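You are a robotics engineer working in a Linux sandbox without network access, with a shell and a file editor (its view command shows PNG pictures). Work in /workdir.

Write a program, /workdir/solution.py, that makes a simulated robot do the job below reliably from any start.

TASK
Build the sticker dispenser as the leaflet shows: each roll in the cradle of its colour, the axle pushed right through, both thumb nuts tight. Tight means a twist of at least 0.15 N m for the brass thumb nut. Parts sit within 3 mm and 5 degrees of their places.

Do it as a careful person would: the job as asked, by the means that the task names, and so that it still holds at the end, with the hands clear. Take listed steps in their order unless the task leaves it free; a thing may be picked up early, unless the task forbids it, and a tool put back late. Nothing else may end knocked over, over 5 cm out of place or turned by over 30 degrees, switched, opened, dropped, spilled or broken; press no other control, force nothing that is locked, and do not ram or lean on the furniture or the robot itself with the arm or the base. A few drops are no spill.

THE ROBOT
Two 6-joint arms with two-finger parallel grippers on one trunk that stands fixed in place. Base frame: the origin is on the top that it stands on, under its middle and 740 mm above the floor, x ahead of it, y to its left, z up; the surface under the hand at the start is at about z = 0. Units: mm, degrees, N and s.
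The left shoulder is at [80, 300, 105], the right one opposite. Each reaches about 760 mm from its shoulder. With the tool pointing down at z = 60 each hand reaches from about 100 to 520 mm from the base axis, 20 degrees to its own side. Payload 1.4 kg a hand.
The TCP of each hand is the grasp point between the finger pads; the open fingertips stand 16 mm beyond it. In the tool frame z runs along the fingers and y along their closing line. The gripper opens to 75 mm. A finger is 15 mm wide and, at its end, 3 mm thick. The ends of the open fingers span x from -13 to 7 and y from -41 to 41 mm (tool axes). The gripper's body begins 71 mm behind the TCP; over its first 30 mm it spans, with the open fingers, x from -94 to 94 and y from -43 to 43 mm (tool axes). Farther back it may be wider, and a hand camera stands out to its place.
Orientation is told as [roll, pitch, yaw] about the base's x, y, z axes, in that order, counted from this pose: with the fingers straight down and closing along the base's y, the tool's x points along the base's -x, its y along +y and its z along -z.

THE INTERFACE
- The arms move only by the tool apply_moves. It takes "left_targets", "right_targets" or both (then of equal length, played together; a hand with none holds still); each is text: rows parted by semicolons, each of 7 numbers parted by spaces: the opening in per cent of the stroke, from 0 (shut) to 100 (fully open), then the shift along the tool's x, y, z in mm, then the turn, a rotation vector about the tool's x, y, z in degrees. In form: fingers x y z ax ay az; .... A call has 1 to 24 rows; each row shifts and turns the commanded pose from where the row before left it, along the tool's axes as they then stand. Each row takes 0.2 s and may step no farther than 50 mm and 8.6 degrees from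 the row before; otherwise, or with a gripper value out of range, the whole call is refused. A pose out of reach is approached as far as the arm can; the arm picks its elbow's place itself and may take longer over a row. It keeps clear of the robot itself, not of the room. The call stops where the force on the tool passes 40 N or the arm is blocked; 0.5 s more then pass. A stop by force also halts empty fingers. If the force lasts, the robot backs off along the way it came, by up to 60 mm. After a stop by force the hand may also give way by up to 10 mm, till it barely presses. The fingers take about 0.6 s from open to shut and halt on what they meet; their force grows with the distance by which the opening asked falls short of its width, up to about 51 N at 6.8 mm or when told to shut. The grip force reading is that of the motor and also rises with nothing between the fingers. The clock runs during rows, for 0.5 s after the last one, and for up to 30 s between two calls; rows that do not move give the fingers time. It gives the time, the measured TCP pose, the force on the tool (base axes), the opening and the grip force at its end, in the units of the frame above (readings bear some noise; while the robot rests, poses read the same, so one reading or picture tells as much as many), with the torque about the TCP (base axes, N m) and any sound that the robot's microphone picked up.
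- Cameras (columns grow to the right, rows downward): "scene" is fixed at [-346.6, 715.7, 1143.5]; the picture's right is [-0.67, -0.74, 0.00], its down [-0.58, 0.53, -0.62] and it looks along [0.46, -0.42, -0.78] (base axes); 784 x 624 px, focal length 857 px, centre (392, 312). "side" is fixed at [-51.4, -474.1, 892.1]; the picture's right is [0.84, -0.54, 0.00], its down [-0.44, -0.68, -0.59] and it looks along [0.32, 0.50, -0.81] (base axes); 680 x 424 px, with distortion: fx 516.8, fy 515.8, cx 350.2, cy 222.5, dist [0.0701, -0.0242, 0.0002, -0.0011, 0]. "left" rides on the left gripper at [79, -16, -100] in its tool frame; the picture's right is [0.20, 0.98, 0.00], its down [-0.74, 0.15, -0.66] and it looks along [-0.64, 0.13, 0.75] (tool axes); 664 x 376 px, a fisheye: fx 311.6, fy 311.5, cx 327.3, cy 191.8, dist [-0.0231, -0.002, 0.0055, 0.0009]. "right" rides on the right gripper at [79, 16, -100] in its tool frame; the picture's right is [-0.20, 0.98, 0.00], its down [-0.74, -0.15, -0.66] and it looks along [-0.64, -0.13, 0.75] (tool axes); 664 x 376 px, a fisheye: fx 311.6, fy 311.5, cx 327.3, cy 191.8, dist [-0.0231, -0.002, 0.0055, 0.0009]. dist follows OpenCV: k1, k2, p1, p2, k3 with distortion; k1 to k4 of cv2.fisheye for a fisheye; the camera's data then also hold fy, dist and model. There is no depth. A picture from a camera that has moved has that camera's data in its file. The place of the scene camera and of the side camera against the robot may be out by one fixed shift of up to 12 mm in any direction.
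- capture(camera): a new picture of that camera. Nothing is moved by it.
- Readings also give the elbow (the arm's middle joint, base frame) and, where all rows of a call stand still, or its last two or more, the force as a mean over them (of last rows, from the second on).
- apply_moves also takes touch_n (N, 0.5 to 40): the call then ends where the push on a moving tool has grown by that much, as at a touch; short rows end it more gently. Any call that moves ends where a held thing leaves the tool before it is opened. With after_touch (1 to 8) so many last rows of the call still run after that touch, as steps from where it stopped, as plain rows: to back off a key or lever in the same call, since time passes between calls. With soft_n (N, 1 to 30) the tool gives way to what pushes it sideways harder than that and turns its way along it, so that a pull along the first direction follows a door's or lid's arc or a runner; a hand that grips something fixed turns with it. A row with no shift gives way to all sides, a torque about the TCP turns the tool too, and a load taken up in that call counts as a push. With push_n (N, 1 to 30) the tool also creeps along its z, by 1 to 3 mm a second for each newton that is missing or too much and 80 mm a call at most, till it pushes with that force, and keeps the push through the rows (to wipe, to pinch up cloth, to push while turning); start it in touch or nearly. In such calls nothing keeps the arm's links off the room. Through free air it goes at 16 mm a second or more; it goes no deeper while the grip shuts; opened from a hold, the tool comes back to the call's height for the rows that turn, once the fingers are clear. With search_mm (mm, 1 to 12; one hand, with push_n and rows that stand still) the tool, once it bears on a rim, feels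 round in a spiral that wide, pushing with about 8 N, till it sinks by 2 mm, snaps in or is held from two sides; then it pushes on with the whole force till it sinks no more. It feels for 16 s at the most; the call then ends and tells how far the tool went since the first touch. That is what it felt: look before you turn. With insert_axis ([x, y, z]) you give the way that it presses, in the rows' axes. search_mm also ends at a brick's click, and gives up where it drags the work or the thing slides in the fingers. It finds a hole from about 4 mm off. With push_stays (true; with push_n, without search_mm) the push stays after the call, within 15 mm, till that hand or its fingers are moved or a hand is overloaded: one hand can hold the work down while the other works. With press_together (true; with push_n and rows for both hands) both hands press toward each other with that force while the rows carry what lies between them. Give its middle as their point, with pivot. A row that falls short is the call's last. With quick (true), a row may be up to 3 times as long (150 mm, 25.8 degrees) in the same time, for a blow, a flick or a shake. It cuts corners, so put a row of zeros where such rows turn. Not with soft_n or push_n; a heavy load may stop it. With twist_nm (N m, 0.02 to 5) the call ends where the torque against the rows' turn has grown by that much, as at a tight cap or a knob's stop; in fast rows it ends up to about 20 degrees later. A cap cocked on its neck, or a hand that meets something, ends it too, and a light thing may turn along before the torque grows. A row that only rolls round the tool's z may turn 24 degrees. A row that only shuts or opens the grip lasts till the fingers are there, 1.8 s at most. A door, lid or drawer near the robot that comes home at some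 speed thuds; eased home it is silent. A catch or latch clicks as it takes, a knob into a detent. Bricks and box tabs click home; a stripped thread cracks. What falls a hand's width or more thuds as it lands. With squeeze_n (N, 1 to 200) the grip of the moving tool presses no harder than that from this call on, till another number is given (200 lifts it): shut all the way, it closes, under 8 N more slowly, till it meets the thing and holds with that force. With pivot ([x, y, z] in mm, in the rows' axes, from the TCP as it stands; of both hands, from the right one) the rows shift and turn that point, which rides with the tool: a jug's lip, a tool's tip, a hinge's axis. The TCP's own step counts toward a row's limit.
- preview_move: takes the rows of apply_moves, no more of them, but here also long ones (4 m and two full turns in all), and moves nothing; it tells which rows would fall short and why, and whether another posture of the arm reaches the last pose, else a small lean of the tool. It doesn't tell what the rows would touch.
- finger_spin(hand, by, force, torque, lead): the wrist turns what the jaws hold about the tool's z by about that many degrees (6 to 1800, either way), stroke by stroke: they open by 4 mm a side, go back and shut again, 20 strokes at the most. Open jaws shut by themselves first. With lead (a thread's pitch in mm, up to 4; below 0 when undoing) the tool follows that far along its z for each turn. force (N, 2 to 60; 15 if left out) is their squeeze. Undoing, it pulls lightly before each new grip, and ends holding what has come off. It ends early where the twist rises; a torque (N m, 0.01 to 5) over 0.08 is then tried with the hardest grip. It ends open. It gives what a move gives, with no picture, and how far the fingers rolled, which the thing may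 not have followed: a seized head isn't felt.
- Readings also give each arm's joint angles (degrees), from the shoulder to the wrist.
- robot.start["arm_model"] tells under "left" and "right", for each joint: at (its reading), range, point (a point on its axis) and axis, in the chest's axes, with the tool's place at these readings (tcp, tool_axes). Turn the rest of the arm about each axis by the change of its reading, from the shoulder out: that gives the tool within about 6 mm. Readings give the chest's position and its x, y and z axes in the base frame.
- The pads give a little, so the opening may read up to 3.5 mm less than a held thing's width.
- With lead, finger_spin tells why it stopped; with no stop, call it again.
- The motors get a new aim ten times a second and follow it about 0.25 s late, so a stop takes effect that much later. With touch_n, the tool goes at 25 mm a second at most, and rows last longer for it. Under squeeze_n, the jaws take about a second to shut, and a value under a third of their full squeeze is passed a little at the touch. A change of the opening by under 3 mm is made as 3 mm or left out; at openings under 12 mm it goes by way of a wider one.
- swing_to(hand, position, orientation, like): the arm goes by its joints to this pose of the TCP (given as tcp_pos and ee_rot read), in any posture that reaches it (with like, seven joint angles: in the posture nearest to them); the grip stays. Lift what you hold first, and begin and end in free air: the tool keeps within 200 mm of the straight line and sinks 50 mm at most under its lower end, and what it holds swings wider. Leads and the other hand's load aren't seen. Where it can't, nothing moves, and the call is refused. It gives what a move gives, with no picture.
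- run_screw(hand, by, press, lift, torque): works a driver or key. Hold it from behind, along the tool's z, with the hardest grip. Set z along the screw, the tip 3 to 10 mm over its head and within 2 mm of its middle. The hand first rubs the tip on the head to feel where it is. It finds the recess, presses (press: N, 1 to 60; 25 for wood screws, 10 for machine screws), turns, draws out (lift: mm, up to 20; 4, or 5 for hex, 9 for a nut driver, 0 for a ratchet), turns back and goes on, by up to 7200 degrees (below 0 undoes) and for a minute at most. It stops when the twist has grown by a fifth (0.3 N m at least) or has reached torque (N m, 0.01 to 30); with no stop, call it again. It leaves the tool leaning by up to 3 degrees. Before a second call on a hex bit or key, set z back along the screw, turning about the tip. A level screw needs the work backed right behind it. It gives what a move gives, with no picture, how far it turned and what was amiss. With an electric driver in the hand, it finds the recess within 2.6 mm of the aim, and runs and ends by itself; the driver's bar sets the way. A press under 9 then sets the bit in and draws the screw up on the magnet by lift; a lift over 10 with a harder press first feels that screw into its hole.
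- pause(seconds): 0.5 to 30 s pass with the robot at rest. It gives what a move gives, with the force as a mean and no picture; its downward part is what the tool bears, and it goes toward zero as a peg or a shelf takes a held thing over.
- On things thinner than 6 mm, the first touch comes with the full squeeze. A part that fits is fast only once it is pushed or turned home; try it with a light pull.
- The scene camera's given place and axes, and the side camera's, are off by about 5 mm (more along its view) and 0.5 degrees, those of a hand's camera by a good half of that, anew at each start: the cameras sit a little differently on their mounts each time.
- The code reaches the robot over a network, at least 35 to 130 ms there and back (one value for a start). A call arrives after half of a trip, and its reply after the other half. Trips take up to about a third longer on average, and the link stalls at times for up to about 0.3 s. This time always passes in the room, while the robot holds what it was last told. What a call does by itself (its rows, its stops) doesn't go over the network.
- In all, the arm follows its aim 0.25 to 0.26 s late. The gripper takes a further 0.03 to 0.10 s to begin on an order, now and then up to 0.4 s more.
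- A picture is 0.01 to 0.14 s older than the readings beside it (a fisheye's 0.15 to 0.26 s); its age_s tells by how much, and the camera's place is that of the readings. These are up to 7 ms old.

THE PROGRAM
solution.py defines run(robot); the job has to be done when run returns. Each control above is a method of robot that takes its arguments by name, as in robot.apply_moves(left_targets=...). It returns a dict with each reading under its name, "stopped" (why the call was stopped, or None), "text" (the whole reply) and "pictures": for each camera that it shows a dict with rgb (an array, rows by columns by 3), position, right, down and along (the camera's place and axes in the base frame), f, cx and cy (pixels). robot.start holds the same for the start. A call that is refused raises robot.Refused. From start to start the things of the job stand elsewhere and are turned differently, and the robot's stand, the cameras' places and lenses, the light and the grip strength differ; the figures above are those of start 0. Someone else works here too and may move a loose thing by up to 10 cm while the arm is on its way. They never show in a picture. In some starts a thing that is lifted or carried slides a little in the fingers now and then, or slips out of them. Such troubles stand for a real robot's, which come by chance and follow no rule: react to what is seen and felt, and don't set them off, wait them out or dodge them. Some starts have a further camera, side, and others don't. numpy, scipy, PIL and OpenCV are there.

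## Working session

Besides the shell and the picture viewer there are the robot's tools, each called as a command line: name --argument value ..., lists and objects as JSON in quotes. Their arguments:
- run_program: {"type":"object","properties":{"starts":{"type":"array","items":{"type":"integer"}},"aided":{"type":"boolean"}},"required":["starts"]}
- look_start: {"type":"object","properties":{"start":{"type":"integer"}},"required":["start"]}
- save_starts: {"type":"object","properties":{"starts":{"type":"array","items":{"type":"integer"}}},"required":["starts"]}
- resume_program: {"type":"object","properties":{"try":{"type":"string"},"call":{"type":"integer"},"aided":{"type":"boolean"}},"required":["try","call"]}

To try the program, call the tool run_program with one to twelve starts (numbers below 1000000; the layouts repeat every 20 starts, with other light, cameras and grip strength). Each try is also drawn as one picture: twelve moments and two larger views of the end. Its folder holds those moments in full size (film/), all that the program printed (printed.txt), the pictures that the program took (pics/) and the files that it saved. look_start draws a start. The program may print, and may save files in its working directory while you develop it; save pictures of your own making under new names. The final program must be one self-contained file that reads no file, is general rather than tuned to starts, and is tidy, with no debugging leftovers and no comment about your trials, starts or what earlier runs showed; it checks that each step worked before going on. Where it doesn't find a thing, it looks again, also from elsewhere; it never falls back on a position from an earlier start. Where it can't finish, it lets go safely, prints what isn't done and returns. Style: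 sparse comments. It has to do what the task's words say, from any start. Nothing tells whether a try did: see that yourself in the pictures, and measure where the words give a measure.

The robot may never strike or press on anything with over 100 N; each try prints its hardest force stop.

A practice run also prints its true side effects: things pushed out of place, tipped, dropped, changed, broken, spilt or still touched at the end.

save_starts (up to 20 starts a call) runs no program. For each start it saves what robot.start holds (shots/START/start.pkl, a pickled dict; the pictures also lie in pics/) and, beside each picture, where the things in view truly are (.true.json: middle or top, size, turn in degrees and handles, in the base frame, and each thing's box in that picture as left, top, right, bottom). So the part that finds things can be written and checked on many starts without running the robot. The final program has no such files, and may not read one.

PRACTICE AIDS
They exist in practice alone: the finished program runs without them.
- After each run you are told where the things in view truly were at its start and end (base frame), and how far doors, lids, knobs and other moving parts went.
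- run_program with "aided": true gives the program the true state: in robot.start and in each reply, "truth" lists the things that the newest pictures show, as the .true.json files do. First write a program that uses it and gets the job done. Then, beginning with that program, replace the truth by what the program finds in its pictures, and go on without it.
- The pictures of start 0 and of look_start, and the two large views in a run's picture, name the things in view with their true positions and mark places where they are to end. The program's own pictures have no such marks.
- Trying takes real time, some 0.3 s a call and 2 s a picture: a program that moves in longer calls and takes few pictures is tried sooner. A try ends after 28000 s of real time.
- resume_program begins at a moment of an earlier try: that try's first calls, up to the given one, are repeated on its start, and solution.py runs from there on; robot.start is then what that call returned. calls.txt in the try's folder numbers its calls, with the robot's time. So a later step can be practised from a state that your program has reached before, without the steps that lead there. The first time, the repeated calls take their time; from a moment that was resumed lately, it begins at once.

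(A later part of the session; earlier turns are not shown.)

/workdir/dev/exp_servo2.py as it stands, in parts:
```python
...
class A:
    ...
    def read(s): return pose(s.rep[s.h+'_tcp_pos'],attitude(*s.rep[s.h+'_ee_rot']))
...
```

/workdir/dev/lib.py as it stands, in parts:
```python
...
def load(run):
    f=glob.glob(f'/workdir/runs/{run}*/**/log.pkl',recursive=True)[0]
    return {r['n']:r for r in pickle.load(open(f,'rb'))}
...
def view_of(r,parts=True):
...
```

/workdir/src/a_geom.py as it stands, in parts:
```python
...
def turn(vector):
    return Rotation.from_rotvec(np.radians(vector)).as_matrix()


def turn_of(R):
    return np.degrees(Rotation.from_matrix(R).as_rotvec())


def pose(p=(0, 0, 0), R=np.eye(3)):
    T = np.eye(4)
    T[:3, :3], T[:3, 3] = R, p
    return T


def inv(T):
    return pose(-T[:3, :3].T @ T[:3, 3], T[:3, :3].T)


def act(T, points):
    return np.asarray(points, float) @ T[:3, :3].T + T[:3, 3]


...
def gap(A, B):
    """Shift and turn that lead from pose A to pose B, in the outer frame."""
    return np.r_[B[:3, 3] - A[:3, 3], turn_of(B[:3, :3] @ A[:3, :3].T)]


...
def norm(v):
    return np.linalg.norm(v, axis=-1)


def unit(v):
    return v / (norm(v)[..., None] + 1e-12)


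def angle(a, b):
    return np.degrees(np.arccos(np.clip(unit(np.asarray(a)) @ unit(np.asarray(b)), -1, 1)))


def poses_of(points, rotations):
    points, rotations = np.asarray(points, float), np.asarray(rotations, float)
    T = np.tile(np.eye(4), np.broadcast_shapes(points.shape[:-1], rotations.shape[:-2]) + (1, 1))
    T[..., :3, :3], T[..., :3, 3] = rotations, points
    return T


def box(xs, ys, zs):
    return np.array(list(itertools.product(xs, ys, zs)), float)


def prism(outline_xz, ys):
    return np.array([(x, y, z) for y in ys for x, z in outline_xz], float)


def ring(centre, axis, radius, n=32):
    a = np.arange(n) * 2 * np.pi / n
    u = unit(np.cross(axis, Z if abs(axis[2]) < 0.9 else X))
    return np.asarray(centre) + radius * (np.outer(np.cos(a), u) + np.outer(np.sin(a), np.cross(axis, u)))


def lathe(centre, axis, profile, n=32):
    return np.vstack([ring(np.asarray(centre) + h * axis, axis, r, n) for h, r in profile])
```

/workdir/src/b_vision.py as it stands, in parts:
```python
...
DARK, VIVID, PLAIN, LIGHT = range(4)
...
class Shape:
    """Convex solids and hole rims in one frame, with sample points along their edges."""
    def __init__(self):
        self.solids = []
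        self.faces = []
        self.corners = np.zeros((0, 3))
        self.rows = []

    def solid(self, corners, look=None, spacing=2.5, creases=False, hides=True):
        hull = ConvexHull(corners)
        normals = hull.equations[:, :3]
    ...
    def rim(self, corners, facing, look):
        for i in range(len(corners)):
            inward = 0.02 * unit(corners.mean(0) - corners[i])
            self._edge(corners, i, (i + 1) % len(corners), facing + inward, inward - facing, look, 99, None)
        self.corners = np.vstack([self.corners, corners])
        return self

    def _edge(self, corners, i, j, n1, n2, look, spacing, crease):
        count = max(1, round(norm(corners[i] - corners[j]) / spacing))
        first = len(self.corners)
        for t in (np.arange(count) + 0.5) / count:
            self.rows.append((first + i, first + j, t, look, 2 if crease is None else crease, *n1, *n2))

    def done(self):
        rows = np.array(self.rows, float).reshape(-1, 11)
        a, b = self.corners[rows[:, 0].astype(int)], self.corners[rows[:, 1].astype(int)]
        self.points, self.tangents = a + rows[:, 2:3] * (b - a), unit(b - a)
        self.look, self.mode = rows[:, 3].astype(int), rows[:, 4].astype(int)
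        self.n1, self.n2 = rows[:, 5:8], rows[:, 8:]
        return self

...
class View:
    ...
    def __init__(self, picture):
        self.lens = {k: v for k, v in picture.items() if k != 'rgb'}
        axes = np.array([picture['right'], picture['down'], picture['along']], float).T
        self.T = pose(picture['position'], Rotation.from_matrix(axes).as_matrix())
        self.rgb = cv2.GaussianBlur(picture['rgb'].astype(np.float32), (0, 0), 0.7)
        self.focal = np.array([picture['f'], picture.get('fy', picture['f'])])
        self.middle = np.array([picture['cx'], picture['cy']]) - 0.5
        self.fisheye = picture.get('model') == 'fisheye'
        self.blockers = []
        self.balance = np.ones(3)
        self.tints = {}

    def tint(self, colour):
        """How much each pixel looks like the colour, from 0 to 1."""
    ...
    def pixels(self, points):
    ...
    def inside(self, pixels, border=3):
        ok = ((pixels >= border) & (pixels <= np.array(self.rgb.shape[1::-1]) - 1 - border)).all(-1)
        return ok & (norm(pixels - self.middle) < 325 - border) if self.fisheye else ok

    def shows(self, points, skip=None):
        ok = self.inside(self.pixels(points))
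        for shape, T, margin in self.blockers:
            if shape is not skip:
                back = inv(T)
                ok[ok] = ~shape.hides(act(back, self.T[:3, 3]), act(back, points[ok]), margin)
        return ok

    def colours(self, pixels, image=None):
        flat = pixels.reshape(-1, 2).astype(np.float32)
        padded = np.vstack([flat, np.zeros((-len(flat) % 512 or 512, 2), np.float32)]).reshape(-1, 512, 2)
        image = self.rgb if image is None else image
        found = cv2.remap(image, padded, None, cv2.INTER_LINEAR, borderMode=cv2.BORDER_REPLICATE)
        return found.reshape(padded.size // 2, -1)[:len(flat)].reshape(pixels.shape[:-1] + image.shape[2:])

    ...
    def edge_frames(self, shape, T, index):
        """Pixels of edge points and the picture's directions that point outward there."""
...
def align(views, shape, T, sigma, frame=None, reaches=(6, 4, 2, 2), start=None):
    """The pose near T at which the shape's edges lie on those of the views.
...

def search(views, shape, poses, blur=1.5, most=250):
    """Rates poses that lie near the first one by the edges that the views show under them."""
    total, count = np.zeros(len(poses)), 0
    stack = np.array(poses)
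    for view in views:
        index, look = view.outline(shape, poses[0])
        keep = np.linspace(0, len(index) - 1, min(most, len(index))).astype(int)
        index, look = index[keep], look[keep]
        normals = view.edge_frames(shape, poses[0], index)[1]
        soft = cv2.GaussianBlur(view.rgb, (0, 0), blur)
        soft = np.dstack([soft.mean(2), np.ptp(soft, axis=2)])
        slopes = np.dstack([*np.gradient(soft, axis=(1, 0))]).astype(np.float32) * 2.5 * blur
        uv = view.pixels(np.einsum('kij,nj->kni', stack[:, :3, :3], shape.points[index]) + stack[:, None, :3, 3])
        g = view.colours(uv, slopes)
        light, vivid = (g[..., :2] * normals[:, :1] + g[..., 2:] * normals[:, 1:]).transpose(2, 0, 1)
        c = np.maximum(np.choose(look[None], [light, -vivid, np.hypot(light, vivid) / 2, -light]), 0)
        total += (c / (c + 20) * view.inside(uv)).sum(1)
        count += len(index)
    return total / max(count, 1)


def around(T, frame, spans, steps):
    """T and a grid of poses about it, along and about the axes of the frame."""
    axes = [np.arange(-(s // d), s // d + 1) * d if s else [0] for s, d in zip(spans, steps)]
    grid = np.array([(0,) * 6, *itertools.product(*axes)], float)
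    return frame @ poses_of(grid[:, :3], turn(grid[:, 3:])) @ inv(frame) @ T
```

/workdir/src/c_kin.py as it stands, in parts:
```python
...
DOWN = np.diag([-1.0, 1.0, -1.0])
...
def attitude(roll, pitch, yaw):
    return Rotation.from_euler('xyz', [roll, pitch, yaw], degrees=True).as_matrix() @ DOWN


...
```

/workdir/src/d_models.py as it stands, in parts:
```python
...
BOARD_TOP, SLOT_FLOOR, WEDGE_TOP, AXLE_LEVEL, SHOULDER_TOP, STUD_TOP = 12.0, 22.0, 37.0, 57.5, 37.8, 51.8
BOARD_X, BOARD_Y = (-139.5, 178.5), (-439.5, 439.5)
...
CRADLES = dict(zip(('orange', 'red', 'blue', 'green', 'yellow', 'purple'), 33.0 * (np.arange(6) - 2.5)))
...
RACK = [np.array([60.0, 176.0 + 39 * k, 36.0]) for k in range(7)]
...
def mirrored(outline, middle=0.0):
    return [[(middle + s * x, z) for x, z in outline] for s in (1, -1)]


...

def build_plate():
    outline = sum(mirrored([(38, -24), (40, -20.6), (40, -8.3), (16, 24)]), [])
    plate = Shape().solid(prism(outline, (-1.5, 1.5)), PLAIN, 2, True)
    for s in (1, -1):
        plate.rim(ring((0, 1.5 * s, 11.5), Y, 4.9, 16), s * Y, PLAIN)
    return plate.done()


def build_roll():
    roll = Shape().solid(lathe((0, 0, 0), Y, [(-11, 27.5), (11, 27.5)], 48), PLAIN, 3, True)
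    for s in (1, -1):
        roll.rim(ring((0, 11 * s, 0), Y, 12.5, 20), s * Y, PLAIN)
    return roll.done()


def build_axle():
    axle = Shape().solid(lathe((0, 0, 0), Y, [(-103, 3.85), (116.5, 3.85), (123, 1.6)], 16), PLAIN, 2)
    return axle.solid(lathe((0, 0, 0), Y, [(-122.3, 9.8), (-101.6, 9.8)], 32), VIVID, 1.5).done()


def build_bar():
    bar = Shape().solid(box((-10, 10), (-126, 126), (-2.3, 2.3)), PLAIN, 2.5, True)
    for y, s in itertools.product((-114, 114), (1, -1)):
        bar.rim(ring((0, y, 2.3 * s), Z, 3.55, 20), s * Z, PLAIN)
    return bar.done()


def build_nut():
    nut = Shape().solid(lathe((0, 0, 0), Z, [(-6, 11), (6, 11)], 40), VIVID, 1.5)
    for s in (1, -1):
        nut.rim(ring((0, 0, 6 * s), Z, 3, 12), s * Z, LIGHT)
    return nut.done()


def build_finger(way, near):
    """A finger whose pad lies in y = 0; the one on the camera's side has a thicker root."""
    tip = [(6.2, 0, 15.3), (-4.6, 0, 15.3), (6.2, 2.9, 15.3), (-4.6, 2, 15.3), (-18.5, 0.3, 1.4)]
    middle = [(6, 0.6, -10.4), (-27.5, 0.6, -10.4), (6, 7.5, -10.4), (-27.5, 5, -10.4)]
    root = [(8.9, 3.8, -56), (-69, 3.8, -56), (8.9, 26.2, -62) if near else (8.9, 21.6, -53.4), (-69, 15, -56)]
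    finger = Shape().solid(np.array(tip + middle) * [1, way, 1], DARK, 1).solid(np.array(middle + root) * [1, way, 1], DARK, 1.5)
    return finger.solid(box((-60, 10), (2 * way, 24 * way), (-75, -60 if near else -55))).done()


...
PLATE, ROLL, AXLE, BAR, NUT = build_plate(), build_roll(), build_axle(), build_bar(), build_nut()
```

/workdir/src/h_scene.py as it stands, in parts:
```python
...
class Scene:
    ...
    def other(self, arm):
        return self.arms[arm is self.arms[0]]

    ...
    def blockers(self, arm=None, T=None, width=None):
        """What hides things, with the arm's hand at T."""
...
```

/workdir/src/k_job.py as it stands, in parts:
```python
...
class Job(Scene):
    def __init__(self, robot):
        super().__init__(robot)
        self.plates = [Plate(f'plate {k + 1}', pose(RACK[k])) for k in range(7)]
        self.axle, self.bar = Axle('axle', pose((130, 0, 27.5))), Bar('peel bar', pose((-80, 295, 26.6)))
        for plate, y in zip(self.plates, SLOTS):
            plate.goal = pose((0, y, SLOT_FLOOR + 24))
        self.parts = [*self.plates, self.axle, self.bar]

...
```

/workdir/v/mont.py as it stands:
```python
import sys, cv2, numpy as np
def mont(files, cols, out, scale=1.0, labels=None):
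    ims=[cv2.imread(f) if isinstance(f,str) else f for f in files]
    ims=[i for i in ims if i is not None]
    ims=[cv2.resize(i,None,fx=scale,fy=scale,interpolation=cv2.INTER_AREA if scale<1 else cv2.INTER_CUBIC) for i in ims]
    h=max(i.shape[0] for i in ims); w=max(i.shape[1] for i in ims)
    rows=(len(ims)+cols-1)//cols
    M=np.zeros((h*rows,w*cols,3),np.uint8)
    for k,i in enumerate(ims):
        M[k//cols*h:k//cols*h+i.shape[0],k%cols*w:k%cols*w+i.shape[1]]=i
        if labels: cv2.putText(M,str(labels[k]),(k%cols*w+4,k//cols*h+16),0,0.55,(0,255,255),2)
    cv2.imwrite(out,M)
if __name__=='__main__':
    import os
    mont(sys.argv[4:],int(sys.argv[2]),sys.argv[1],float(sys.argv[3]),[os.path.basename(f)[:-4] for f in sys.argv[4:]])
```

View /workdir/v/m.png

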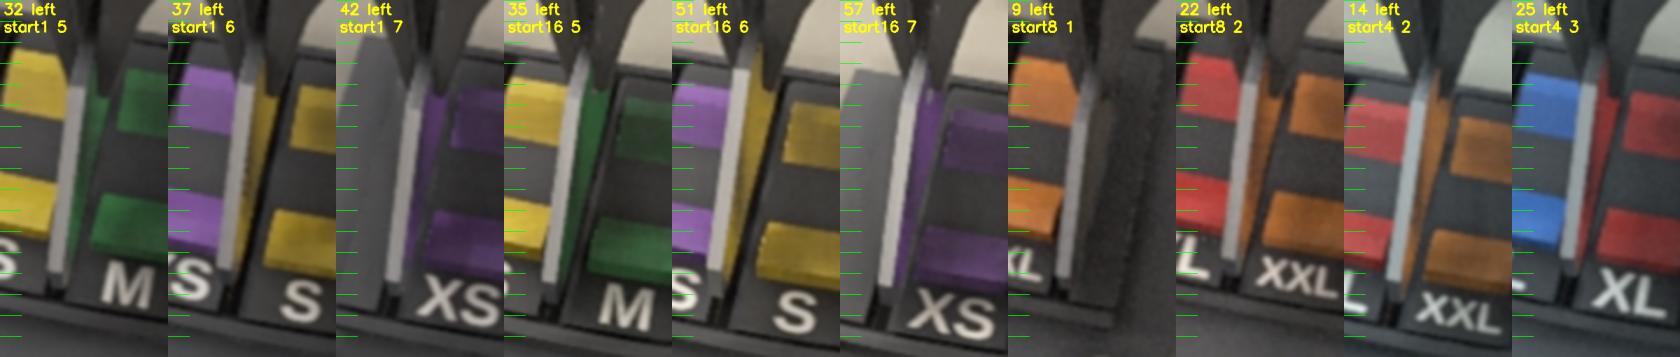

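```bash
cd /workdir && python - <<'EOF'
p='src/b_vision.py'; s=open(p).read()
s=s.replace("""        self.rows = []

    def solid(self, corners, look=None, spacing=2.5, creases=False, hides=True):""","""        self.rows = []
        self.painted = np.zeros((0, 6))

    def solid(self, corners, look=None, spacing=2.5, creases=False, hides=True):""")
s=s.replace("""    def _edge(self, corners, i, j, n1, n2, look, spacing, crease):
        count = max(1, round(norm(corners[i] - corners[j]) / spacing))
""","""    def paint(self, points, normals):
        self.painted = np.vstack([self.painted, np.hstack([points, unit(normals + 0 * points)])])
        return self

    def _edge(self, corners, i, j, n1, n2, look, spacing, crease):
        count = max(1, round(norm(corners[i] - corners[j]) / spacing))
""")
s=s.replace("""        self.tints = {}

    def tint(""","""        self.tints, self.gradients = {}, {}

    def slopes(self, blur):
        \"\"\"The gradients of brightness and of vividness.\"\"\"
        if blur not in self.gradients:
            soft = cv2.GaussianBlur(self.rgb, (0, 0), blur)
            soft = np.dstack([soft.mean(2), np.ptp(soft, axis=2)])
            self.gradients[blur] = np.dstack([*np.gradient(soft, axis=(1, 0))]).astype(np.float32) * 2.5 * blur
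        return self.gradients[blur]

    def tint(""")
old=s[s.index("def search("):s.index("def around(")]
new='''def placed(poses, points):
    return points @ poses[:, :3, :3].transpose(0, 2, 1) + poses[:, None, :3, 3]


def search(views, shape, poses, blur=1.5, most=250):
    """Rates poses that lie near the first one by the edges that the views show under them."""
    total, count = np.zeros(len(poses)), 0
    for view in views:
        index, look = view.outline(shape, poses[0])
        keep = np.linspace(0, len(index) - 1, min(most, len(index))).astype(int)
        index, look = index[keep], look[keep]
        normals = view.edge_frames(shape, poses[0], index)[1]
        uv = view.pixels(placed(poses, shape.points[index]))
        g = view.colours(uv, view.slopes(blur))
        light, vivid = (g[..., :2] * normals[:, :1] + g[..., 2:] * normals[:, 1:]).transpose(2, 0, 1)
        c = np.maximum(np.choose(look[None], [light, -vivid, np.hypot(light, vivid) / 2, -light]), 0)
        total += (c / (c + 20) * view.inside(uv)).sum(1)
        count += len(index)
    return total / (count + 15)


def coloured(views, shape, poses, colour):
    """Rates poses that lie near the first one by how much of the painted surface shows the colour."""
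    total, count = np.zeros(len(poses)), 0
    points, normals = shape.painted[:, :3], shape.painted[:, 3:]
    for view in views:
        facing = (unit(act(inv(poses[0]), view.T[:3, 3]) - points) * normals).sum(1)
        keep = np.flatnonzero(facing > 0.2)
        keep = keep[view.shows(act(poses[0], points[keep]), shape)]
        total += view.colours(view.pixels(placed(poses, points[keep])), view.tint(colour)) @ facing[keep]
        count += facing[keep].sum()
    return total / (count + 2)


'''
s=s.replace(old,new); open(p,'w').write(s)

p='src/d_models.py'; s=open(p).read()
old=s[s.index("def build_plate"):s.index("def build_finger")]
new='''def build_plate():
    outline = sum(mirrored([(38, -24), (40, -20.6), (40, -8.3), (16, 24)]), [])
    plate = Shape().solid(prism(outline, (-1.5, 1.5)), PLAIN, 2, True)
    for s in (1, -1):
        plate.rim(ring((0, 1.5 * s, 11.5), Y, 4.9, 16), s * Y, PLAIN)
        for x, z, facing in ((16, 24, (0.45, 0, 0.9)), (40, -8.3, (0.95, 0, 0.3))):
            plate.rim(np.linspace((s * x, -0.7, z), (s * x, 0.7, z), 6), np.multiply(facing, (s, 1, 1)), PLAIN)
    return plate.done()


def build_roll():
    roll = Shape().solid(lathe((0, 0, 0), Y, [(-11, 27.5), (11, 27.5)], 48), PLAIN, 3, True)
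    for s in (1, -1):
        roll.rim(ring((0, 11 * s, 0), Y, 12.5, 20), s * Y, PLAIN)
        roll.paint(lathe((0, 11 * s, 0), Y, [(0, 17), (0, 24)], 16), s * Y)
    return roll.paint(ring((0, 0, 0), Y, 27.5), ring((0, 0, 0), Y, 1)).done()


def build_axle():
    axle = Shape().solid(lathe((0, 0, 0), Y, [(-103, 3.85), (116.5, 3.85), (123, 1.6)], 16), PLAIN, 2)
    axle.solid(lathe((0, 0, 0), Y, [(-122.3, 9.8), (-101.6, 9.8)], 32), VIVID, 1.5)
    for y in (-118, -112, -106):
        axle.paint(ring((0, y, 0), Y, 9.8, 20), ring((0, 0, 0), Y, 1, 20))
    return axle.done()


def build_bar():
    bar = Shape().solid(box((-10, 10), (-126, 126), (-2.3, 2.3)), PLAIN, 2.5, True)
    for y, s in itertools.product((-114, 114), (1, -1)):
        bar.rim(ring((0, y, 2.3 * s), Z, 3.55, 20), s * Z, PLAIN)
    return bar.done()


def build_nut():
    nut = Shape().solid(lathe((0, 0, 0), Z, [(-6, 11), (6, 11)], 40), PLAIN, 1.5, True)
    for s in (1, -1):
        nut.rim(ring((0, 0, 6 * s), Z, 3, 12), s * Z, PLAIN)
        nut.paint(lathe((0, 0, 6 * s), Z, [(0, 6), (0, 9)], 12), s * Z)
    return nut.paint(ring((0, 0, 0), Z, 11, 24), ring((0, 0, 0), Z, 1, 24)).done()


'''
s=s.replace(old,new); open(p,'w').write(s)
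EOF
cat > dev/t3.py <<'EOF'
exec(open('/workdir/dev/lib.py').read())
def held(v,part,hold,rot=12):
    T=v.tool@hold
    frame=v.tool@pose((0,0,8))
    poses=around(T,frame,(3,0,10,0,rot,0),(1,1,1,1,3,1))
    d=np.array([gap(T,P) for P in poses])
    sc=search([v],part,poses,1.0)
    pen=0.004*(abs(d[:,0])+abs(d[:,1]))+0.002*np.maximum(-d[:,2],0)+0.01*np.maximum(d[:,2],0)+0.002*norm(d[:,3:])
    k=(sc-pen).argmax()
    f=align([v],part,poses[k],(1,0.3,1.5,.4,1.5,.4),frame,(3,2,2))
    return d[k],sc[k],sc[0],f
for run in ('008_start1/','008_start16','009_start8','009_start4','009_start12'):
    L={r['n']:r for r in pickle.load(open(f'runs/{run}/log.pkl','rb'))}
    for k in range(1,8):
        nm=f'plate {k}'
        rs=[r for r in L.values() if any(f[0]==nm for f in r['fits'])]
        # hold before first fit: item pose of held part is in items
        r=rs[1]; v=view_of(r); shape,T=v.items[nm]; hold=inv(v.tool)@T
        out=[]
        for r in rs[1:3]+rs[-2:-1]:
            v=view_of(r); shape=v.items[nm][0]
            d,s1,s0,f=held(v,shape,hold)
            g=gap(v.tool@hold,f.T)
            out.append(f'({g[0]:+.1f} {g[2]:+.1f} r{g[4]:+.0f} {s0:.2f}>{s1:.2f} sh{f.share:.2f})')
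        print(run[4:],k,' '.join(out),'seat z %.1f'%(f.T[2,3]-46))
EOF
python dev/t3.py
```

```text
start1/ 1 (+0.9 -3.8 r-0 0.24>0.31 sh0.63) (+0.9 -3.8 r-0 0.25>0.32 sh0.67) (+0.8 -3.9 r-0 0.29>0.39 sh0.87) seat z -1.1
start1/ 2 (+0.1 +0.0 r+0 0.39>0.39 sh0.88) (+0.1 +0.0 r+0 0.37>0.37 sh0.83) (+0.1 -0.0 r+0 0.39>0.39 sh0.93) seat z -0.1
start1/ 3 (+0.0 +0.2 r+0 0.41>0.41 sh0.90) (+0.1 +0.2 r+0 0.37>0.37 sh0.77) (+0.0 +0.2 r+0 0.42>0.42 sh0.95) seat z -0.8
start1/ 4 (-0.1 -0.1 r+0 0.38>0.38 sh0.82) (-0.1 -0.1 r+0 0.34>0.34 sh0.70) (-0.1 -0.1 r+0 0.42>0.42 sh0.96) seat z -0.4
start1/ 5 (-0.5 -0.8 r+1 0.34>0.36 sh0.76) (-0.5 -0.9 r+1 0.34>0.35 sh0.75) (-0.5 -0.8 r+1 0.41>0.43 sh0.97) seat z -1.2
start1/ 6 (+0.9 +0.1 r+0 0.36>0.40 sh0.91) (+0.9 +0.0 r+0 0.33>0.36 sh0.80) (+0.9 +0.1 r+0 0.38>0.43 sh0.98) seat z -0.5
start1/ 7 (+1.1 -5.0 r-0 0.26>0.35 sh0.73) (+1.0 -5.1 r-0 0.29>0.37 sh0.82) (+0.9 -5.1 r-0 0.29>0.40 sh0.98) seat z -0.5
start16 1 (+1.3 +0.1 r-0 0.34>0.36 sh0.81) (+1.3 -0.0 r+0 0.37>0.40 sh0.87) (+0.8 -1.0 r+3 0.36>0.40 sh0.87) seat z -1.0
start16 2 (+0.5 +0.5 r+0 0.41>0.43 sh0.92) (+0.3 +0.8 r-0 0.40>0.42 sh0.90) (+0.2 +0.7 r-0 0.43>0.45 sh0.94) seat z -0.5
start16 3 (+0.3 -6.3 r-0 0.27>0.43 sh0.89) (+0.2 -6.4 r-0 0.27>0.42 sh0.86) (+0.1 -5.1 r-2 0.26>0.45 sh0.89) seat z 0.7
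start16 4 (+0.9 -0.2 r+0 0.44>0.46 sh0.96) (+0.9 -0.2 r+0 0.43>0.46 sh0.96) (+0.9 -0.2 r+0 0.46>0.49 sh0.94) seat z -0.7
start16 5 (-0.8 -6.4 r-3 0.30>0.37 sh0.82) (-0.8 -6.4 r-3 0.29>0.35 sh0.79) (-0.6 -8.0 r-1 0.32>0.38 sh0.89) seat z -1.2
start16 6 (-0.1 -0.6 r+0 0.46>0.47 sh0.93) (-0.1 -0.7 r+1 0.44>0.44 sh0.90) (-0.1 -0.7 r+0 0.45>0.46 sh0.93) seat z -0.7
start16 7 (+0.1 -9.1 r-3 0.23>0.39 sh0.64) (-0.1 -9.1 r-3 0.22>0.36 sh0.90) (-1.7 -7.4 r+1 0.31>0.38 sh0.94) seat z 0.3
start8 1 (-0.4 -7.2 r-3 0.26>0.32 sh0.70) (+0.1 -6.0 r-5 0.27>0.33 sh0.77) (-0.5 -6.1 r-3 0.34>0.39 sh0.90) seat z 1.2
start8 2 (-0.4 +0.4 r+1 0.40>0.40 sh0.90) (-0.4 +0.4 r+1 0.36>0.36 sh0.80) (-0.4 +0.5 r+1 0.42>0.42 sh0.92) seat z 0.1
start8 3 (+0.6 +0.6 r+1 0.36>0.40 sh0.84) (+0.6 +0.6 r+1 0.35>0.38 sh0.85) (+0.6 +0.6 r+1 0.40>0.45 sh0.93) seat z -0.2
start8 4 (+0.5 +0.6 r+0 0.35>0.37 sh0.83) (+0.2 +1.5 r-0 0.33>0.35 sh0.76) (+0.0 +2.0 r-0 0.38>0.42 sh0.93) seat z 0.3
start8 5 (+0.6 +0.5 r+1 0.36>0.38 sh0.88) (+0.6 +0.6 r+0 0.31>0.33 sh0.71) (+0.5 +0.6 r+1 0.37>0.39 sh0.87) seat z -0.8
start8 6 (-0.0 +3.0 r-0 0.34>0.40 sh0.88) (+0.1 +2.5 r-0 0.32>0.37 sh0.86) (-0.1 +3.1 r-0 0.33>0.39 sh0.92) seat z -0.1
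start8 7 (+1.1 +0.3 r+0 0.35>0.39 sh0.86) (+1.1 +0.4 r+0 0.32>0.36 sh0.77) (+1.1 +0.4 r-0 0.36>0.42 sh0.91) seat z 0.3
start4 1 (-0.1 +1.2 r+0 0.32>0.34 sh0.73) (-0.1 +1.3 r-0 0.34>0.36 sh0.77) (+0.3 +0.5 r+1 0.43>0.45 sh0.89) seat z -0.8
start4 2 (+0.0 -3.1 r-3 0.37>0.43 sh0.91) (-0.0 -3.1 r-3 0.34>0.39 sh0.81) (-0.0 -3.1 r-3 0.34>0.41 sh0.90) seat z 0.9
start4 3 (+0.6 +1.6 r+1 0.34>0.40 sh0.88) (+0.6 +1.6 r+1 0.33>0.39 sh0.83) (+0.6 +1.6 r+1 0.38>0.45 sh0.95) seat z -0.3
start4 4 (+0.7 +1.3 r+0 0.35>0.41 sh0.89) (+0.7 +1.3 r+0 0.33>0.39 sh0.82) (+0.7 +1.4 r+0 0.37>0.44 sh0.98) seat z -0.3
start4 5 (+0.5 +0.4 r+0 0.37>0.38 sh0.78) (+0.5 +0.3 r+0 0.35>0.37 sh0.68) (+0.4 +0.3 r+0 0.42>0.44 sh0.89) seat z -0.3
start4 6 (+0.5 +1.5 r+0 0.37>0.42 sh0.94) (+0.6 +1.5 r+0 0.34>0.39 sh0.84) (+0.5 +1.5 r+0 0.37>0.44 sh0.90) seat z -0.4
start4 7 (-0.0 +0.7 r+0 0.35>0.35 sh0.84) (-0.2 +1.1 r-0 0.34>0.35 sh0.74) (-0.3 +1.2 r+0 0.41>0.42 sh0.90) seat z 0.5
start12 1 (-0.0 +0.1 r+0 0.36>0.36 sh0.67) (-0.0 +0.1 r+0 0.36>0.36 sh0.68) (-0.1 +0.2 r+0 0.45>0.45 sh0.91) seat z -0.4
start12 2 (+0.5 +0.7 r+1 0.42>0.45 sh0.91) (+0.5 +0.6 r+1 0.38>0.41 sh0.89) (+0.4 +0.7 r+1 0.40>0.44 sh0.97) seat z -0.9
start12 3 (-0.0 +0.2 r+0 0.41>0.41 sh0.84) (+0.4 -0.8 r+1 0.40>0.40 sh0.79) (-0.1 +0.2 r+0 0.46>0.46 sh0.98) seat z -0.4
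start12 4 (+0.3 +0.1 r+1 0.40>0.41 sh0.86) (+0.3 +0.1 r+1 0.38>0.40 sh0.73) (+0.3 +0.2 r+1 0.44>0.45 sh0.96) seat z -0.7
start12 5 (+2.3 +1.6 r+3 0.35>0.40 sh0.84) (+2.3 +1.6 r+3 0.32>0.38 sh0.71) (+2.2 +1.5 r+3 0.35>0.44 sh0.92) seat z -2.0
start12 6 (+1.2 -0.5 r+3 0.39>0.46 sh0.89) (+1.1 +0.7 r+1 0.37>0.43 sh0.85) (+1.2 +0.7 r+1 0.37>0.45 sh0.89) seat z -0.6
start12 7 (+0.8 +0.8 r+1 0.35>0.40 sh0.88) (+0.7 +0.9 r+1 0.32>0.37 sh0.70) (+1.6 +0.1 r+1 0.37>0.45 sh0.83) seat z -0.8
```

```bash
cd /workdir && cat > src/g_parts.py <<'EOF'


# ---------------------------------------------------------------- the parts and the ways to hold them

class Grip:
    """A tool pose in a part's frame, with the point `at` between the pads, `depth` short of the fingertips."""

    def __init__(self, R, at, depth, width, wide, loose, cost=0.0):
        self.T = pose(np.asarray(at) - R @ (0, 0, 15.3 - depth), R)
        self.depth, self.width, self.wide, self.loose, self.cost = depth, width, wide, loose, cost


def spins(axis, step, flip=None):
    turns = turn(np.outer(np.arange(0, 360, step), axis))
    return poses_of((0, 0, 0), turns if flip is None else np.vstack([turns, turns @ turn(180 * flip)]))


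def across(lean, yaw=90):
    """Fingers closing along x, leaning along y."""
    return turn(X * lean) @ attitude(0, 0, yaw)


def lying(tilt, height, step, last=180):
    """Ways to rest on a level top: tilted about x, turned about the vertical, the middle so high above it."""
    return [(turn(Z * yaw) @ turn(X * tilt), height) for yaw in range(0, last, step)]


class Part:
    """T is the pose where the part rests, or None while it is unknown or in a hand."""
    axis, colour, squeeze, askew = None, None, 200, ()

    def __init__(self, name, near, goal=None, colour=None):
        self.name, self.near, self.goal, self.colour = name, np.asarray(near, float), goal, colour or self.colour
        self.shape = copy.copy(self.shape)
        self.T = self.grip_width = None

    def nearest_twin(self, T, like):
        """Of the poses that look the same as T, the one that is turned most like another."""
        twins = T @ self.twins
        T = twins[np.einsum('kij,ij->k', twins[:, :3, :3], like[:3, :3]).argmax()]
        if self.axis is not None:
            T = T @ pose(R=turn(self.axis * (turn_of(T[:3, :3].T @ like[:3, :3]) @ self.axis)))
        return T

    def off(self, T, goal):
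        step = gap(goal, self.nearest_twin(T, goal))
        return norm(step[:3]), norm(step[3:])

    def home(self, mm=2.4, degrees=4.0):
        return self.T is not None and self.goal is not None and all(np.less(self.off(self.T, self.goal), (mm, degrees)))


class Plate(Part):
    shape, skin, twins, size = PLATE, PLATE.skin(6), spins(Z, 180), 3
    rests = lying(90, 1.5, 10, 360) + lying(0, 24, 10)
    grips = [Grip(attitude(0, lean, 0), (0, 0, 13), depth, 3, 22, 16, (11 - depth) / 3)
             for lean in range(-50, 51, 10) for depth in (11, 5)]


class Roll(Part):
    shape, skin, twins, size, axis, squeeze = ROLL, ROLL.skin(7), spins(Y, 15, Z), 22, Y, 25
    rests = lying(0, 27.5, 15) + lying(90, 11, 180)
    askew = lying(20, 29, 20, 360) + lying(45, 27, 30, 360) + lying(70, 20, 60, 360)
    grips = [Grip(across(lean), (0, 0, 0), depth, 55, 73, 64, (15 - depth) / 5) for lean in range(-50, 51, 10) for depth in (15, 11, 7)]
    grips += [Grip(DOWN, (0, 0, 20), 12, 22, 38, 29, 4.0)]


class Axle(Part):
    shape, skin, twins, size, axis, colour = AXLE, AXLE.skin(7), spins(Y, 10), 8, Y, 'red'
    rests = lying(-1.5, 7, 4, 360)
    grips = [Grip(across(lean, yaw), (0, y, 0), depth, 7.7, 26, 22, abs(y + 20) / 40 + (13 - depth) / 5)
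             for lean in range(-40, 41, 10) for yaw in (90, -90) for y in (0, -20, -38) for depth in (13, 6)]
    grips += [Grip(across(lean, yaw), (0, -113, 0), 9, 19.6, 36, 32, 6.0) for lean in range(-40, 41, 10) for yaw in (90, -90)]


class Bar(Part):
    shape, skin, twins, size = BAR, BAR.skin(7), spins(Z, 180, Y), 5
    rests = lying(0, 2.3, 4)
    grips = [Grip(across(lean), (0, y, 0), depth, 20, 38, 28, abs(y) / 40 + (12 - depth) / 5)
             for lean in range(-40, 41, 10) for y in (0, -30, 30) for depth in (12, 2)]


class Nut(Part):
    shape, skin, twins, size, axis, colour, squeeze = NUT, NUT.skin(4), spins(Z, 15, X), 12, Z, 'brass', 25
    rests = lying(0, 6, 180) + lying(90, 11, 20)
    askew = lying(20, 9, 45, 360) + lying(45, 12, 30, 360) + lying(70, 12, 30, 360)
    grips = [Grip(attitude(0, lean, 0), (0, 0, 0), 4.5 - abs(lean) / 15, 22, 40, 34) for lean in range(-50, 51, 10)]
EOF
cat > src/h_find.py <<'EOF'


# ---------------------------------------------------------------- finding a part in pictures

AREA_X, AREA_Y, SURE, LIKELY = (-330, 290), (-475, 520), 0.5, 0.36


def floors(place, within):
    """The levels that a thing near this place may rest on."""
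    inside = min(place[0] - BOARD_X[0], BOARD_X[1] - place[0], BOARD_Y[1] - abs(place[1]))
    return [BOARD_TOP] * int(inside > -within) + [0.0] * int(inside < within)


def colour_leads(part, views, level, count):
    """Places at this level where the views agree on the part's colour, the best first."""
    xs, ys = np.arange(*AREA_X, 3.0), np.arange(*AREA_Y, 3.0)
    grid = np.stack(np.meshgrid(xs, ys, [level], indexing='ij'), -1)[:, :, 0]
    total, seen = 0, 0
    for view in views:
        if level not in view.open:
            coarse = view.shows(grid[::3, ::3].reshape(-1, 3)).reshape(grid[::3, ::3].shape[:2])
            pixels = view.pixels(grid)
            view.open[level] = pixels, np.kron(coarse, np.ones((3, 3)))[:len(xs), :len(ys)] * view.inside(pixels)
        pixels, shown = view.open[level]
        total += np.sqrt(cv2.GaussianBlur(view.colours(pixels, view.tint(part.colour)) * shown, (0, 0), part.size / 6))
        seen += np.sqrt(cv2.GaussianBlur(shown, (0, 0), part.size / 6))
    glow, leads = total / (seen + 0.5), []
    while len(leads) < count and glow.max() > 0.25:
        leads.append(grid[np.unravel_index(glow.argmax(), glow.shape)])
        glow[norm(grid - leads[-1]) < 1.6 * part.size + 10] = 0
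    return leads


def rating(part, views, fit):
    """How well a fit bears out that the part is there, from 0 to 1."""
    edges = fit.share * fit.count / (fit.count + 4)
    if part.colour is None:
        return edges
    return edges * min(1, coloured(views, part.shape, fit.T[None], part.colour)[0] / 0.55)


def match(part, views, place, span, rests, heights=(0,)):
    """The best rated pose of the part near a place, and its rating."""
    step = 3.0 if span < 20 else 4.0
    offsets = np.arange(-span, span + 1, step)
    shifts = np.vstack([(0, 0, 0), box(offsets, offsets, heights)])
    mark = part.shape.painted[:, :3].mean(0) if part.colour else np.zeros(3)
    views = [view for view in views if view.inside(view.pixels(place), -20)]
    guesses = []
    for level, (R, height) in itertools.product(floors(place, span + 10), rests):
        poses = poses_of((*(place - R @ mark)[:2], level + height) + shifts, R)
        merit = search(views, part.shape, poses, 2, 70)
        if part.colour:
            merit *= 0.2 + coloured(views, part.shape, poses, part.colour)
        guesses.append((merit.max(), poses[merit.argmax()]))
    best = (0.0, None)
    for _, T in sorted(guesses, key=lambda guess: -guess[0])[:4] if views else ():
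        fit = align(views, part.shape, T, (4, 4, 2, 5, 5, 8), pose(T[:3, 3]), (5, 4, 3, 2, 2))
        best = max(best, (rating(part, views, fit), fit.T), key=lambda found: found[0])
    return best


def detect(part, views, others, around_place=None):
    """Looks for the part by its colour, or tile by tile about a place; gives the rating and the pose."""
    if part.colour:
        leads = [(lead, part.size / 2 + 6) for lead in colour_leads(part, views, 6 + 1.2 * part.size, 7)]
    else:
        leads = [(around_place + shift, 28) for shift in sorted(box((-60, 0, 60), (-60, 0, 60), [0]), key=norm)]
    best = (0.0, None)
    for askew in (False, True):
        for place, span in leads:
            if best[0] < 1.3 * SURE and (part.askew or not askew):
                rests, heights = (part.askew, (0, 6, 12)) if askew else (part.rests, (0,))
                merit, T = match(part, views, place, span, rests, heights)
                if T is not None and merit > best[0] + 0.05 * askew and not any(clash(part, T, other) for other in others):
                    best = merit, T
    return best


def clash(part, T, other):
    return other.T is not None and other is not part and norm(T[:3, 3] - other.T[:3, 3]) < (part.size + other.size) / 2 - 2
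EOF
git mv 2>/dev/null; mv src/h_scene.py src/i_scene.py; mv src/i_plan.py src/j_plan.py
sed -i 's/self.tints, self.gradients = {}, {}/self.tints, self.gradients, self.open = {}, {}, {}/' src/b_vision.py
python - <<'EOF'
p='/workdir/src/k_job.py'; s=open(p).read()
s=s.replace("pose(RACK[k])) for","RACK[k]) for").replace("Axle('axle', pose((130, 0, 27.5))), Bar('peel bar', pose((-80, 295, 26.6)))","Axle('axle', (130, 0, 27.5)), Bar('peel bar', (-80, 295, 26.6))")
open(p,'w').write(s)
p='/workdir/dev/lib.py'; s=open(p).read()
s=s.replace("f=glob.glob(f'/workdir/runs/{run}*/**/log.pkl',recursive=True)[0]","f=f'/workdir/runs/{run}/log.pkl'")
s+='''
def truth(s):
    out={}
    for f in glob.glob(f'/workdir/shots/{s}/**/*.true.json',recursive=True):
        d=json.load(open(f))
        for t in (d if isinstance(d,list) else d.get('things',d)):
            out[(t['name'],tuple(np.round(t['middle'])))]=t
    return list(out.values())
def kit_of(s):
    a=[t for t in truth(s) if 'axle' in t['name']][0]['middle']
    return np.array([round(a[0]-130),round(a[1]),0.])
'''
open(p,'w').write(s)
EOF
f=$(ls shots/1/*scene*.true.json shots/1/pics/*scene*.true.json 2>/dev/null| head -1); head -c 400 $f
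```

```text
{"time_s": 0.0, "things": [{"name": "divider plate", "centre": [390.0, 490.0, 36.0], "size": [80.0, 3.0, 48.0], "yaw": 0.0, "tilt": 0, "foot_top_z": [12.0, 60.0], "box": [125, 406, 155, 457]}, {"name": "divider plate", "centre": [390.0, 451.0, 36.0], "size": [80.0, 3.0, 48.0], "yaw": 0.0, "tilt": 0, "foot_top_z": [12.0, 60.0], "box": [153, 392, 183, 442]}, {"name": "divider plate", "centre": [390.
```

```bash
cd /workdir && sed -i "s/t\['middle'\]/t['centre']/; s/\[0\]\['middle'\]/[0]['centre']/" dev/lib.py && cat > dev/t4.py <<'EOF'
exec(open('/workdir/dev/lib.py').read())
for run in sys.argv[1:] or sorted(os.path.basename(d) for d in glob.glob('runs/00[89]*')):
    s=int(run.split('start')[1]); L=load(run); K=kit_of(s); TR=truth(s)
    views=[view_of(L[n]) for n in range(3,8) if n in L and L[n]['side']=='right' and not L[n]['fits']]
    t0=time.time(); parts=[]; out=[]
    for c in list(CRADLES)[::-1]:
        p=Roll(c,(0,0,0),colour=c)
        m,T=detect(p,views,parts)
        tr=[t for t in TR if t['name'].startswith(c)][0]
        if T is None: out.append(f'{c} NONE'); continue
        p.T=T; parts.append(p)
        for v in views: v.blockers.append((p.shape,T,0.7))
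        e=T[:3,3]+K-tr['centre']; ye=(np.degrees(np.arctan2(T[1,1],T[0,1]))-tr['yaw']+90)%180-90
        out.append(f'{c[:2]} {m:.2f} e{norm(e):.1f} y{ye:+.0f}')
    for k in range(2):
        p=Nut('nut',(0,0,0))
        for v in views: v.open={}
        m,T=detect(p,views,parts)
        if T is None: out.append('nut NONE'); continue
        p.T=T; parts.append(p)
        for v in views: v.blockers.append((p.shape,T,0.7))
        out.append(f'nut {m:.2f} {(T[:3,3]+K).round(0)} t{angle(T[:3,2],Z):.0f}')
    print(s,len(views),' | '.join(out),f'{time.time()-t0:.0f}s',flush=True)
EOF
export OMP_NUM_THREADS=1; (python dev/t4.py 009_start{0,2,3,4,5,6,8} > /tmp/a.txt 2>&1 & python dev/t4.py 009_start{9,12,13,15,18} 008_start{1,16} > /tmp/b.txt 2>&1; wait); cat /tmp/a.txt /tmp/b.txt
```

```text
0 3 pu 0.82 e1.3 y+1 | ye 0.77 e0.5 y+0 | gr 0.74 e0.8 y+0 | bl 0.62 e0.8 y+1 | re 0.89 e0.2 y-0 | or 0.31 e221.8 y-17 | nut 0.53 [ 129. -271.   11.] t88 | nut 0.48 [ 134. -270.   23.] t89 8s
2 4 pu 0.69 e0.6 y+0 | ye 0.80 e0.5 y+0 | gr 0.72 e0.6 y-1 | bl 0.73 e0.7 y+1 | re 0.81 e0.3 y+0 | or 0.87 e0.2 y+0 | nut 0.95 [ 230. -230.   18.] t0 | nut 0.90 [ 259. -329.   18.] t0 7s
3 3 pu 0.75 e0.6 y-1 | ye 0.84 e0.6 y+1 | gr 0.79 e0.5 y-1 | bl 0.85 e0.7 y-0 | re 0.74 e0.3 y+0 | or 0.80 e0.3 y-1 | nut 0.76 [ 191. -231.   18.] t2 | nut 0.81 [ 193. -230.   30.] t45 5s
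4 5 pu 0.75 e0.6 y-0 | ye 0.74 e0.5 y+0 | gr 0.81 e0.4 y+0 | bl 0.46 e0.9 y+0 | re 0.77 e0.5 y-0 | or 0.77 e0.4 y+0 | nut 0.90 [ 252. -222.   18.] t0 | nut 0.80 [ 176. -128.    6.] t2 11s
5 5 pu 0.78 e0.5 y-0 | ye 0.74 e0.7 y+0 | gr 0.80 e0.6 y+0 | bl 0.79 e0.6 y-0 | re 0.52 e1.2 y-1 | or 0.81 e0.8 y+1 | nut 0.93 [ 230. -131.   19.] t1 | nut 0.67 [  76. -167.    6.] t1 15s
6 4 pu 0.86 e0.5 y-0 | ye 0.81 e0.1 y+0 | gr 0.74 e1.0 y-1 | bl 0.63 e0.6 y+0 | re 0.62 e0.5 y+0 | or 0.86 e0.6 y-0 | nut 0.92 [ 246. -281.   18.] t0 | nut 0.88 [ 192. -338.   18.] t1 27s
8 5 pu 0.75 e0.5 y-0 | ye 0.80 e0.6 y+0 | gr 0.78 e0.7 y+0 | bl 0.82 e0.9 y+1 | re 0.86 e0.2 y-0 | or 0.80 e0.2 y-0 | nut 0.89 [ 212. -124.   18.] t1 | nut 0.94 [230. -81.  18.] t0 7s
9 4 pu 0.33 e436.1 y-73 | ye 0.73 e0.5 y-0 | gr 0.64 e0.9 y+0 | bl 0.75 e1.0 y+0 | re 0.80 e0.2 y+0 | or 0.85 e0.5 y+0 | nut 0.93 [ 230. -230.   18.] t1 | nut 0.84 [ 193. -300.   18.] t1 18s
12 5 pu 0.72 e0.6 y+0 | ye 0.63 e0.5 y-0 | gr 0.52 e0.4 y+0 | bl 0.79 e1.2 y+0 | re 0.86 e0.1 y+0 | or 0.81 e0.3 y+0 | nut 0.94 [230. -80.  18.] t0 | nut 0.70 [ 176. -187.    6.] t1 21s
13 5 pu 0.84 e0.8 y+0 | ye 0.77 e0.4 y+0 | gr 0.65 e0.8 y-0 | bl 0.79 e0.5 y+0 | re 0.91 e0.3 y-0 | or 0.77 e0.3 y-0 | nut 0.84 [ 195. -174.   17.] t2 | nut 0.83 [ 180. -130.   17.] t1 6s
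15 3 pu 0.75 e0.6 y-0 | ye 0.71 e0.2 y-0 | gr 0.78 e1.0 y-1 | bl 0.84 e0.8 y-1 | re 0.93 e1.3 y+0 | or 0.80 e0.7 y-0 | nut 0.67 [ 125. -227.    6.] t1 | nut 0.31 [ 277. -189.   24.] t93 5s
18 4 pu 0.73 e0.7 y-0 | ye 0.80 e0.2 y+0 | gr 0.74 e0.6 y-0 | bl 0.72 e0.7 y-0 | re 0.80 e1.1 y+2 | or 0.82 e0.5 y-0 | nut 0.97 [ 230. -280.   18.] t0 | nut 0.96 [ 223. -324.   18.] t0 6s
1 4 pu 0.82 e0.7 y+1 | ye 0.69 e0.1 y-0 | gr 0.76 e2.0 y+1 | bl 0.70 e0.5 y-1 | re 0.83 e1.3 y-1 | or 0.78 e0.2 y+0 | nut 0.93 [ 230. -180.   18.] t0 | nut 0.95 [ 215. -219.   18.] t0 4s
16 4 pu 0.55 e0.9 y+0 | ye 0.80 e0.3 y+0 | gr 0.67 e1.0 y+0 | bl 0.57 e0.8 y+0 | re 0.68 e0.7 y+0 | or 0.85 e0.5 y+0 | nut 0.96 [ 230. -330.   18.] t1 | nut 0.75 [ 166. -404.    6.] t1 15s
```

```bash
cd /workdir && sed -n '/def spot_cradles/,$p' src/i_scene.py
```

```text
    def spot_cradles(view):
        """The kit's pose as the view shows it, by the row of coloured cradles, or None."""
        xs, ys, step, best = np.arange(-240, 241, 2.0), np.arange(-420, 421, 2.0), 2, (0, None)
        for yaw in range(-24, 25, 4):
            R = turn(Z * yaw)
            pixels = view.pixels(np.stack(np.meshgrid(xs, ys, [34.0], indexing='ij'), -1)[:, :, 0] @ R.T)
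            total = 0
            for colour, y in CRADLES.items():
                tint = view.colours(pixels, view.tint(colour)) * view.inside(pixels)
                tint = cv2.blur(cv2.dilate(tint, np.ones((3, 3))), (11, 9))
                total += np.minimum(*(np.roll(tint, (-x // step, -round(y / step)), (0, 1)) for x in (18, -18)))
            i, j = np.unravel_index(total.argmax(), total.shape)
            best = max(best, (total[i, j], pose(R @ (xs[i], ys[j], 0), R)), key=lambda b: b[0])
        return best[1] if best[0] > 2.6 else None

    def orient(self, arm, first):
        """Calibrates the arm's camera and finds the kit with it."""
        arm.opening, seen = arm.STROKE, []
        views = [View(self.robot.start['pictures'][arm.side])] if arm.width > 74 else []
        for y in (0, 0, 110, -110, 0):
            spots = box((-30, 30), (y - 100, y, y + 100), [WEDGE_TOP + 5])
            q, sight = self.viewpoint(arm, spots, 300 if first else 250, seen)
            seen.append(sight)
            self.travel(arm, q)
            view = self.snap(arm)
            views.append(view)
            self.calibrate_camera(arm, views)
            self.place_view(view, arm, arm.T)
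            kit = self.spot_cradles(view)
            if kit is not None and first:
                self.belief.kit = self.belief.kit @ kit
                self.place_view(view, arm, arm.T)
                kit = np.eye(4)
            if kit is not None:
                self.localise(view, arm, kit)
                if view.located:
                    return view
        raise Trouble(f'the {arm.side} camera does not find the base')
```

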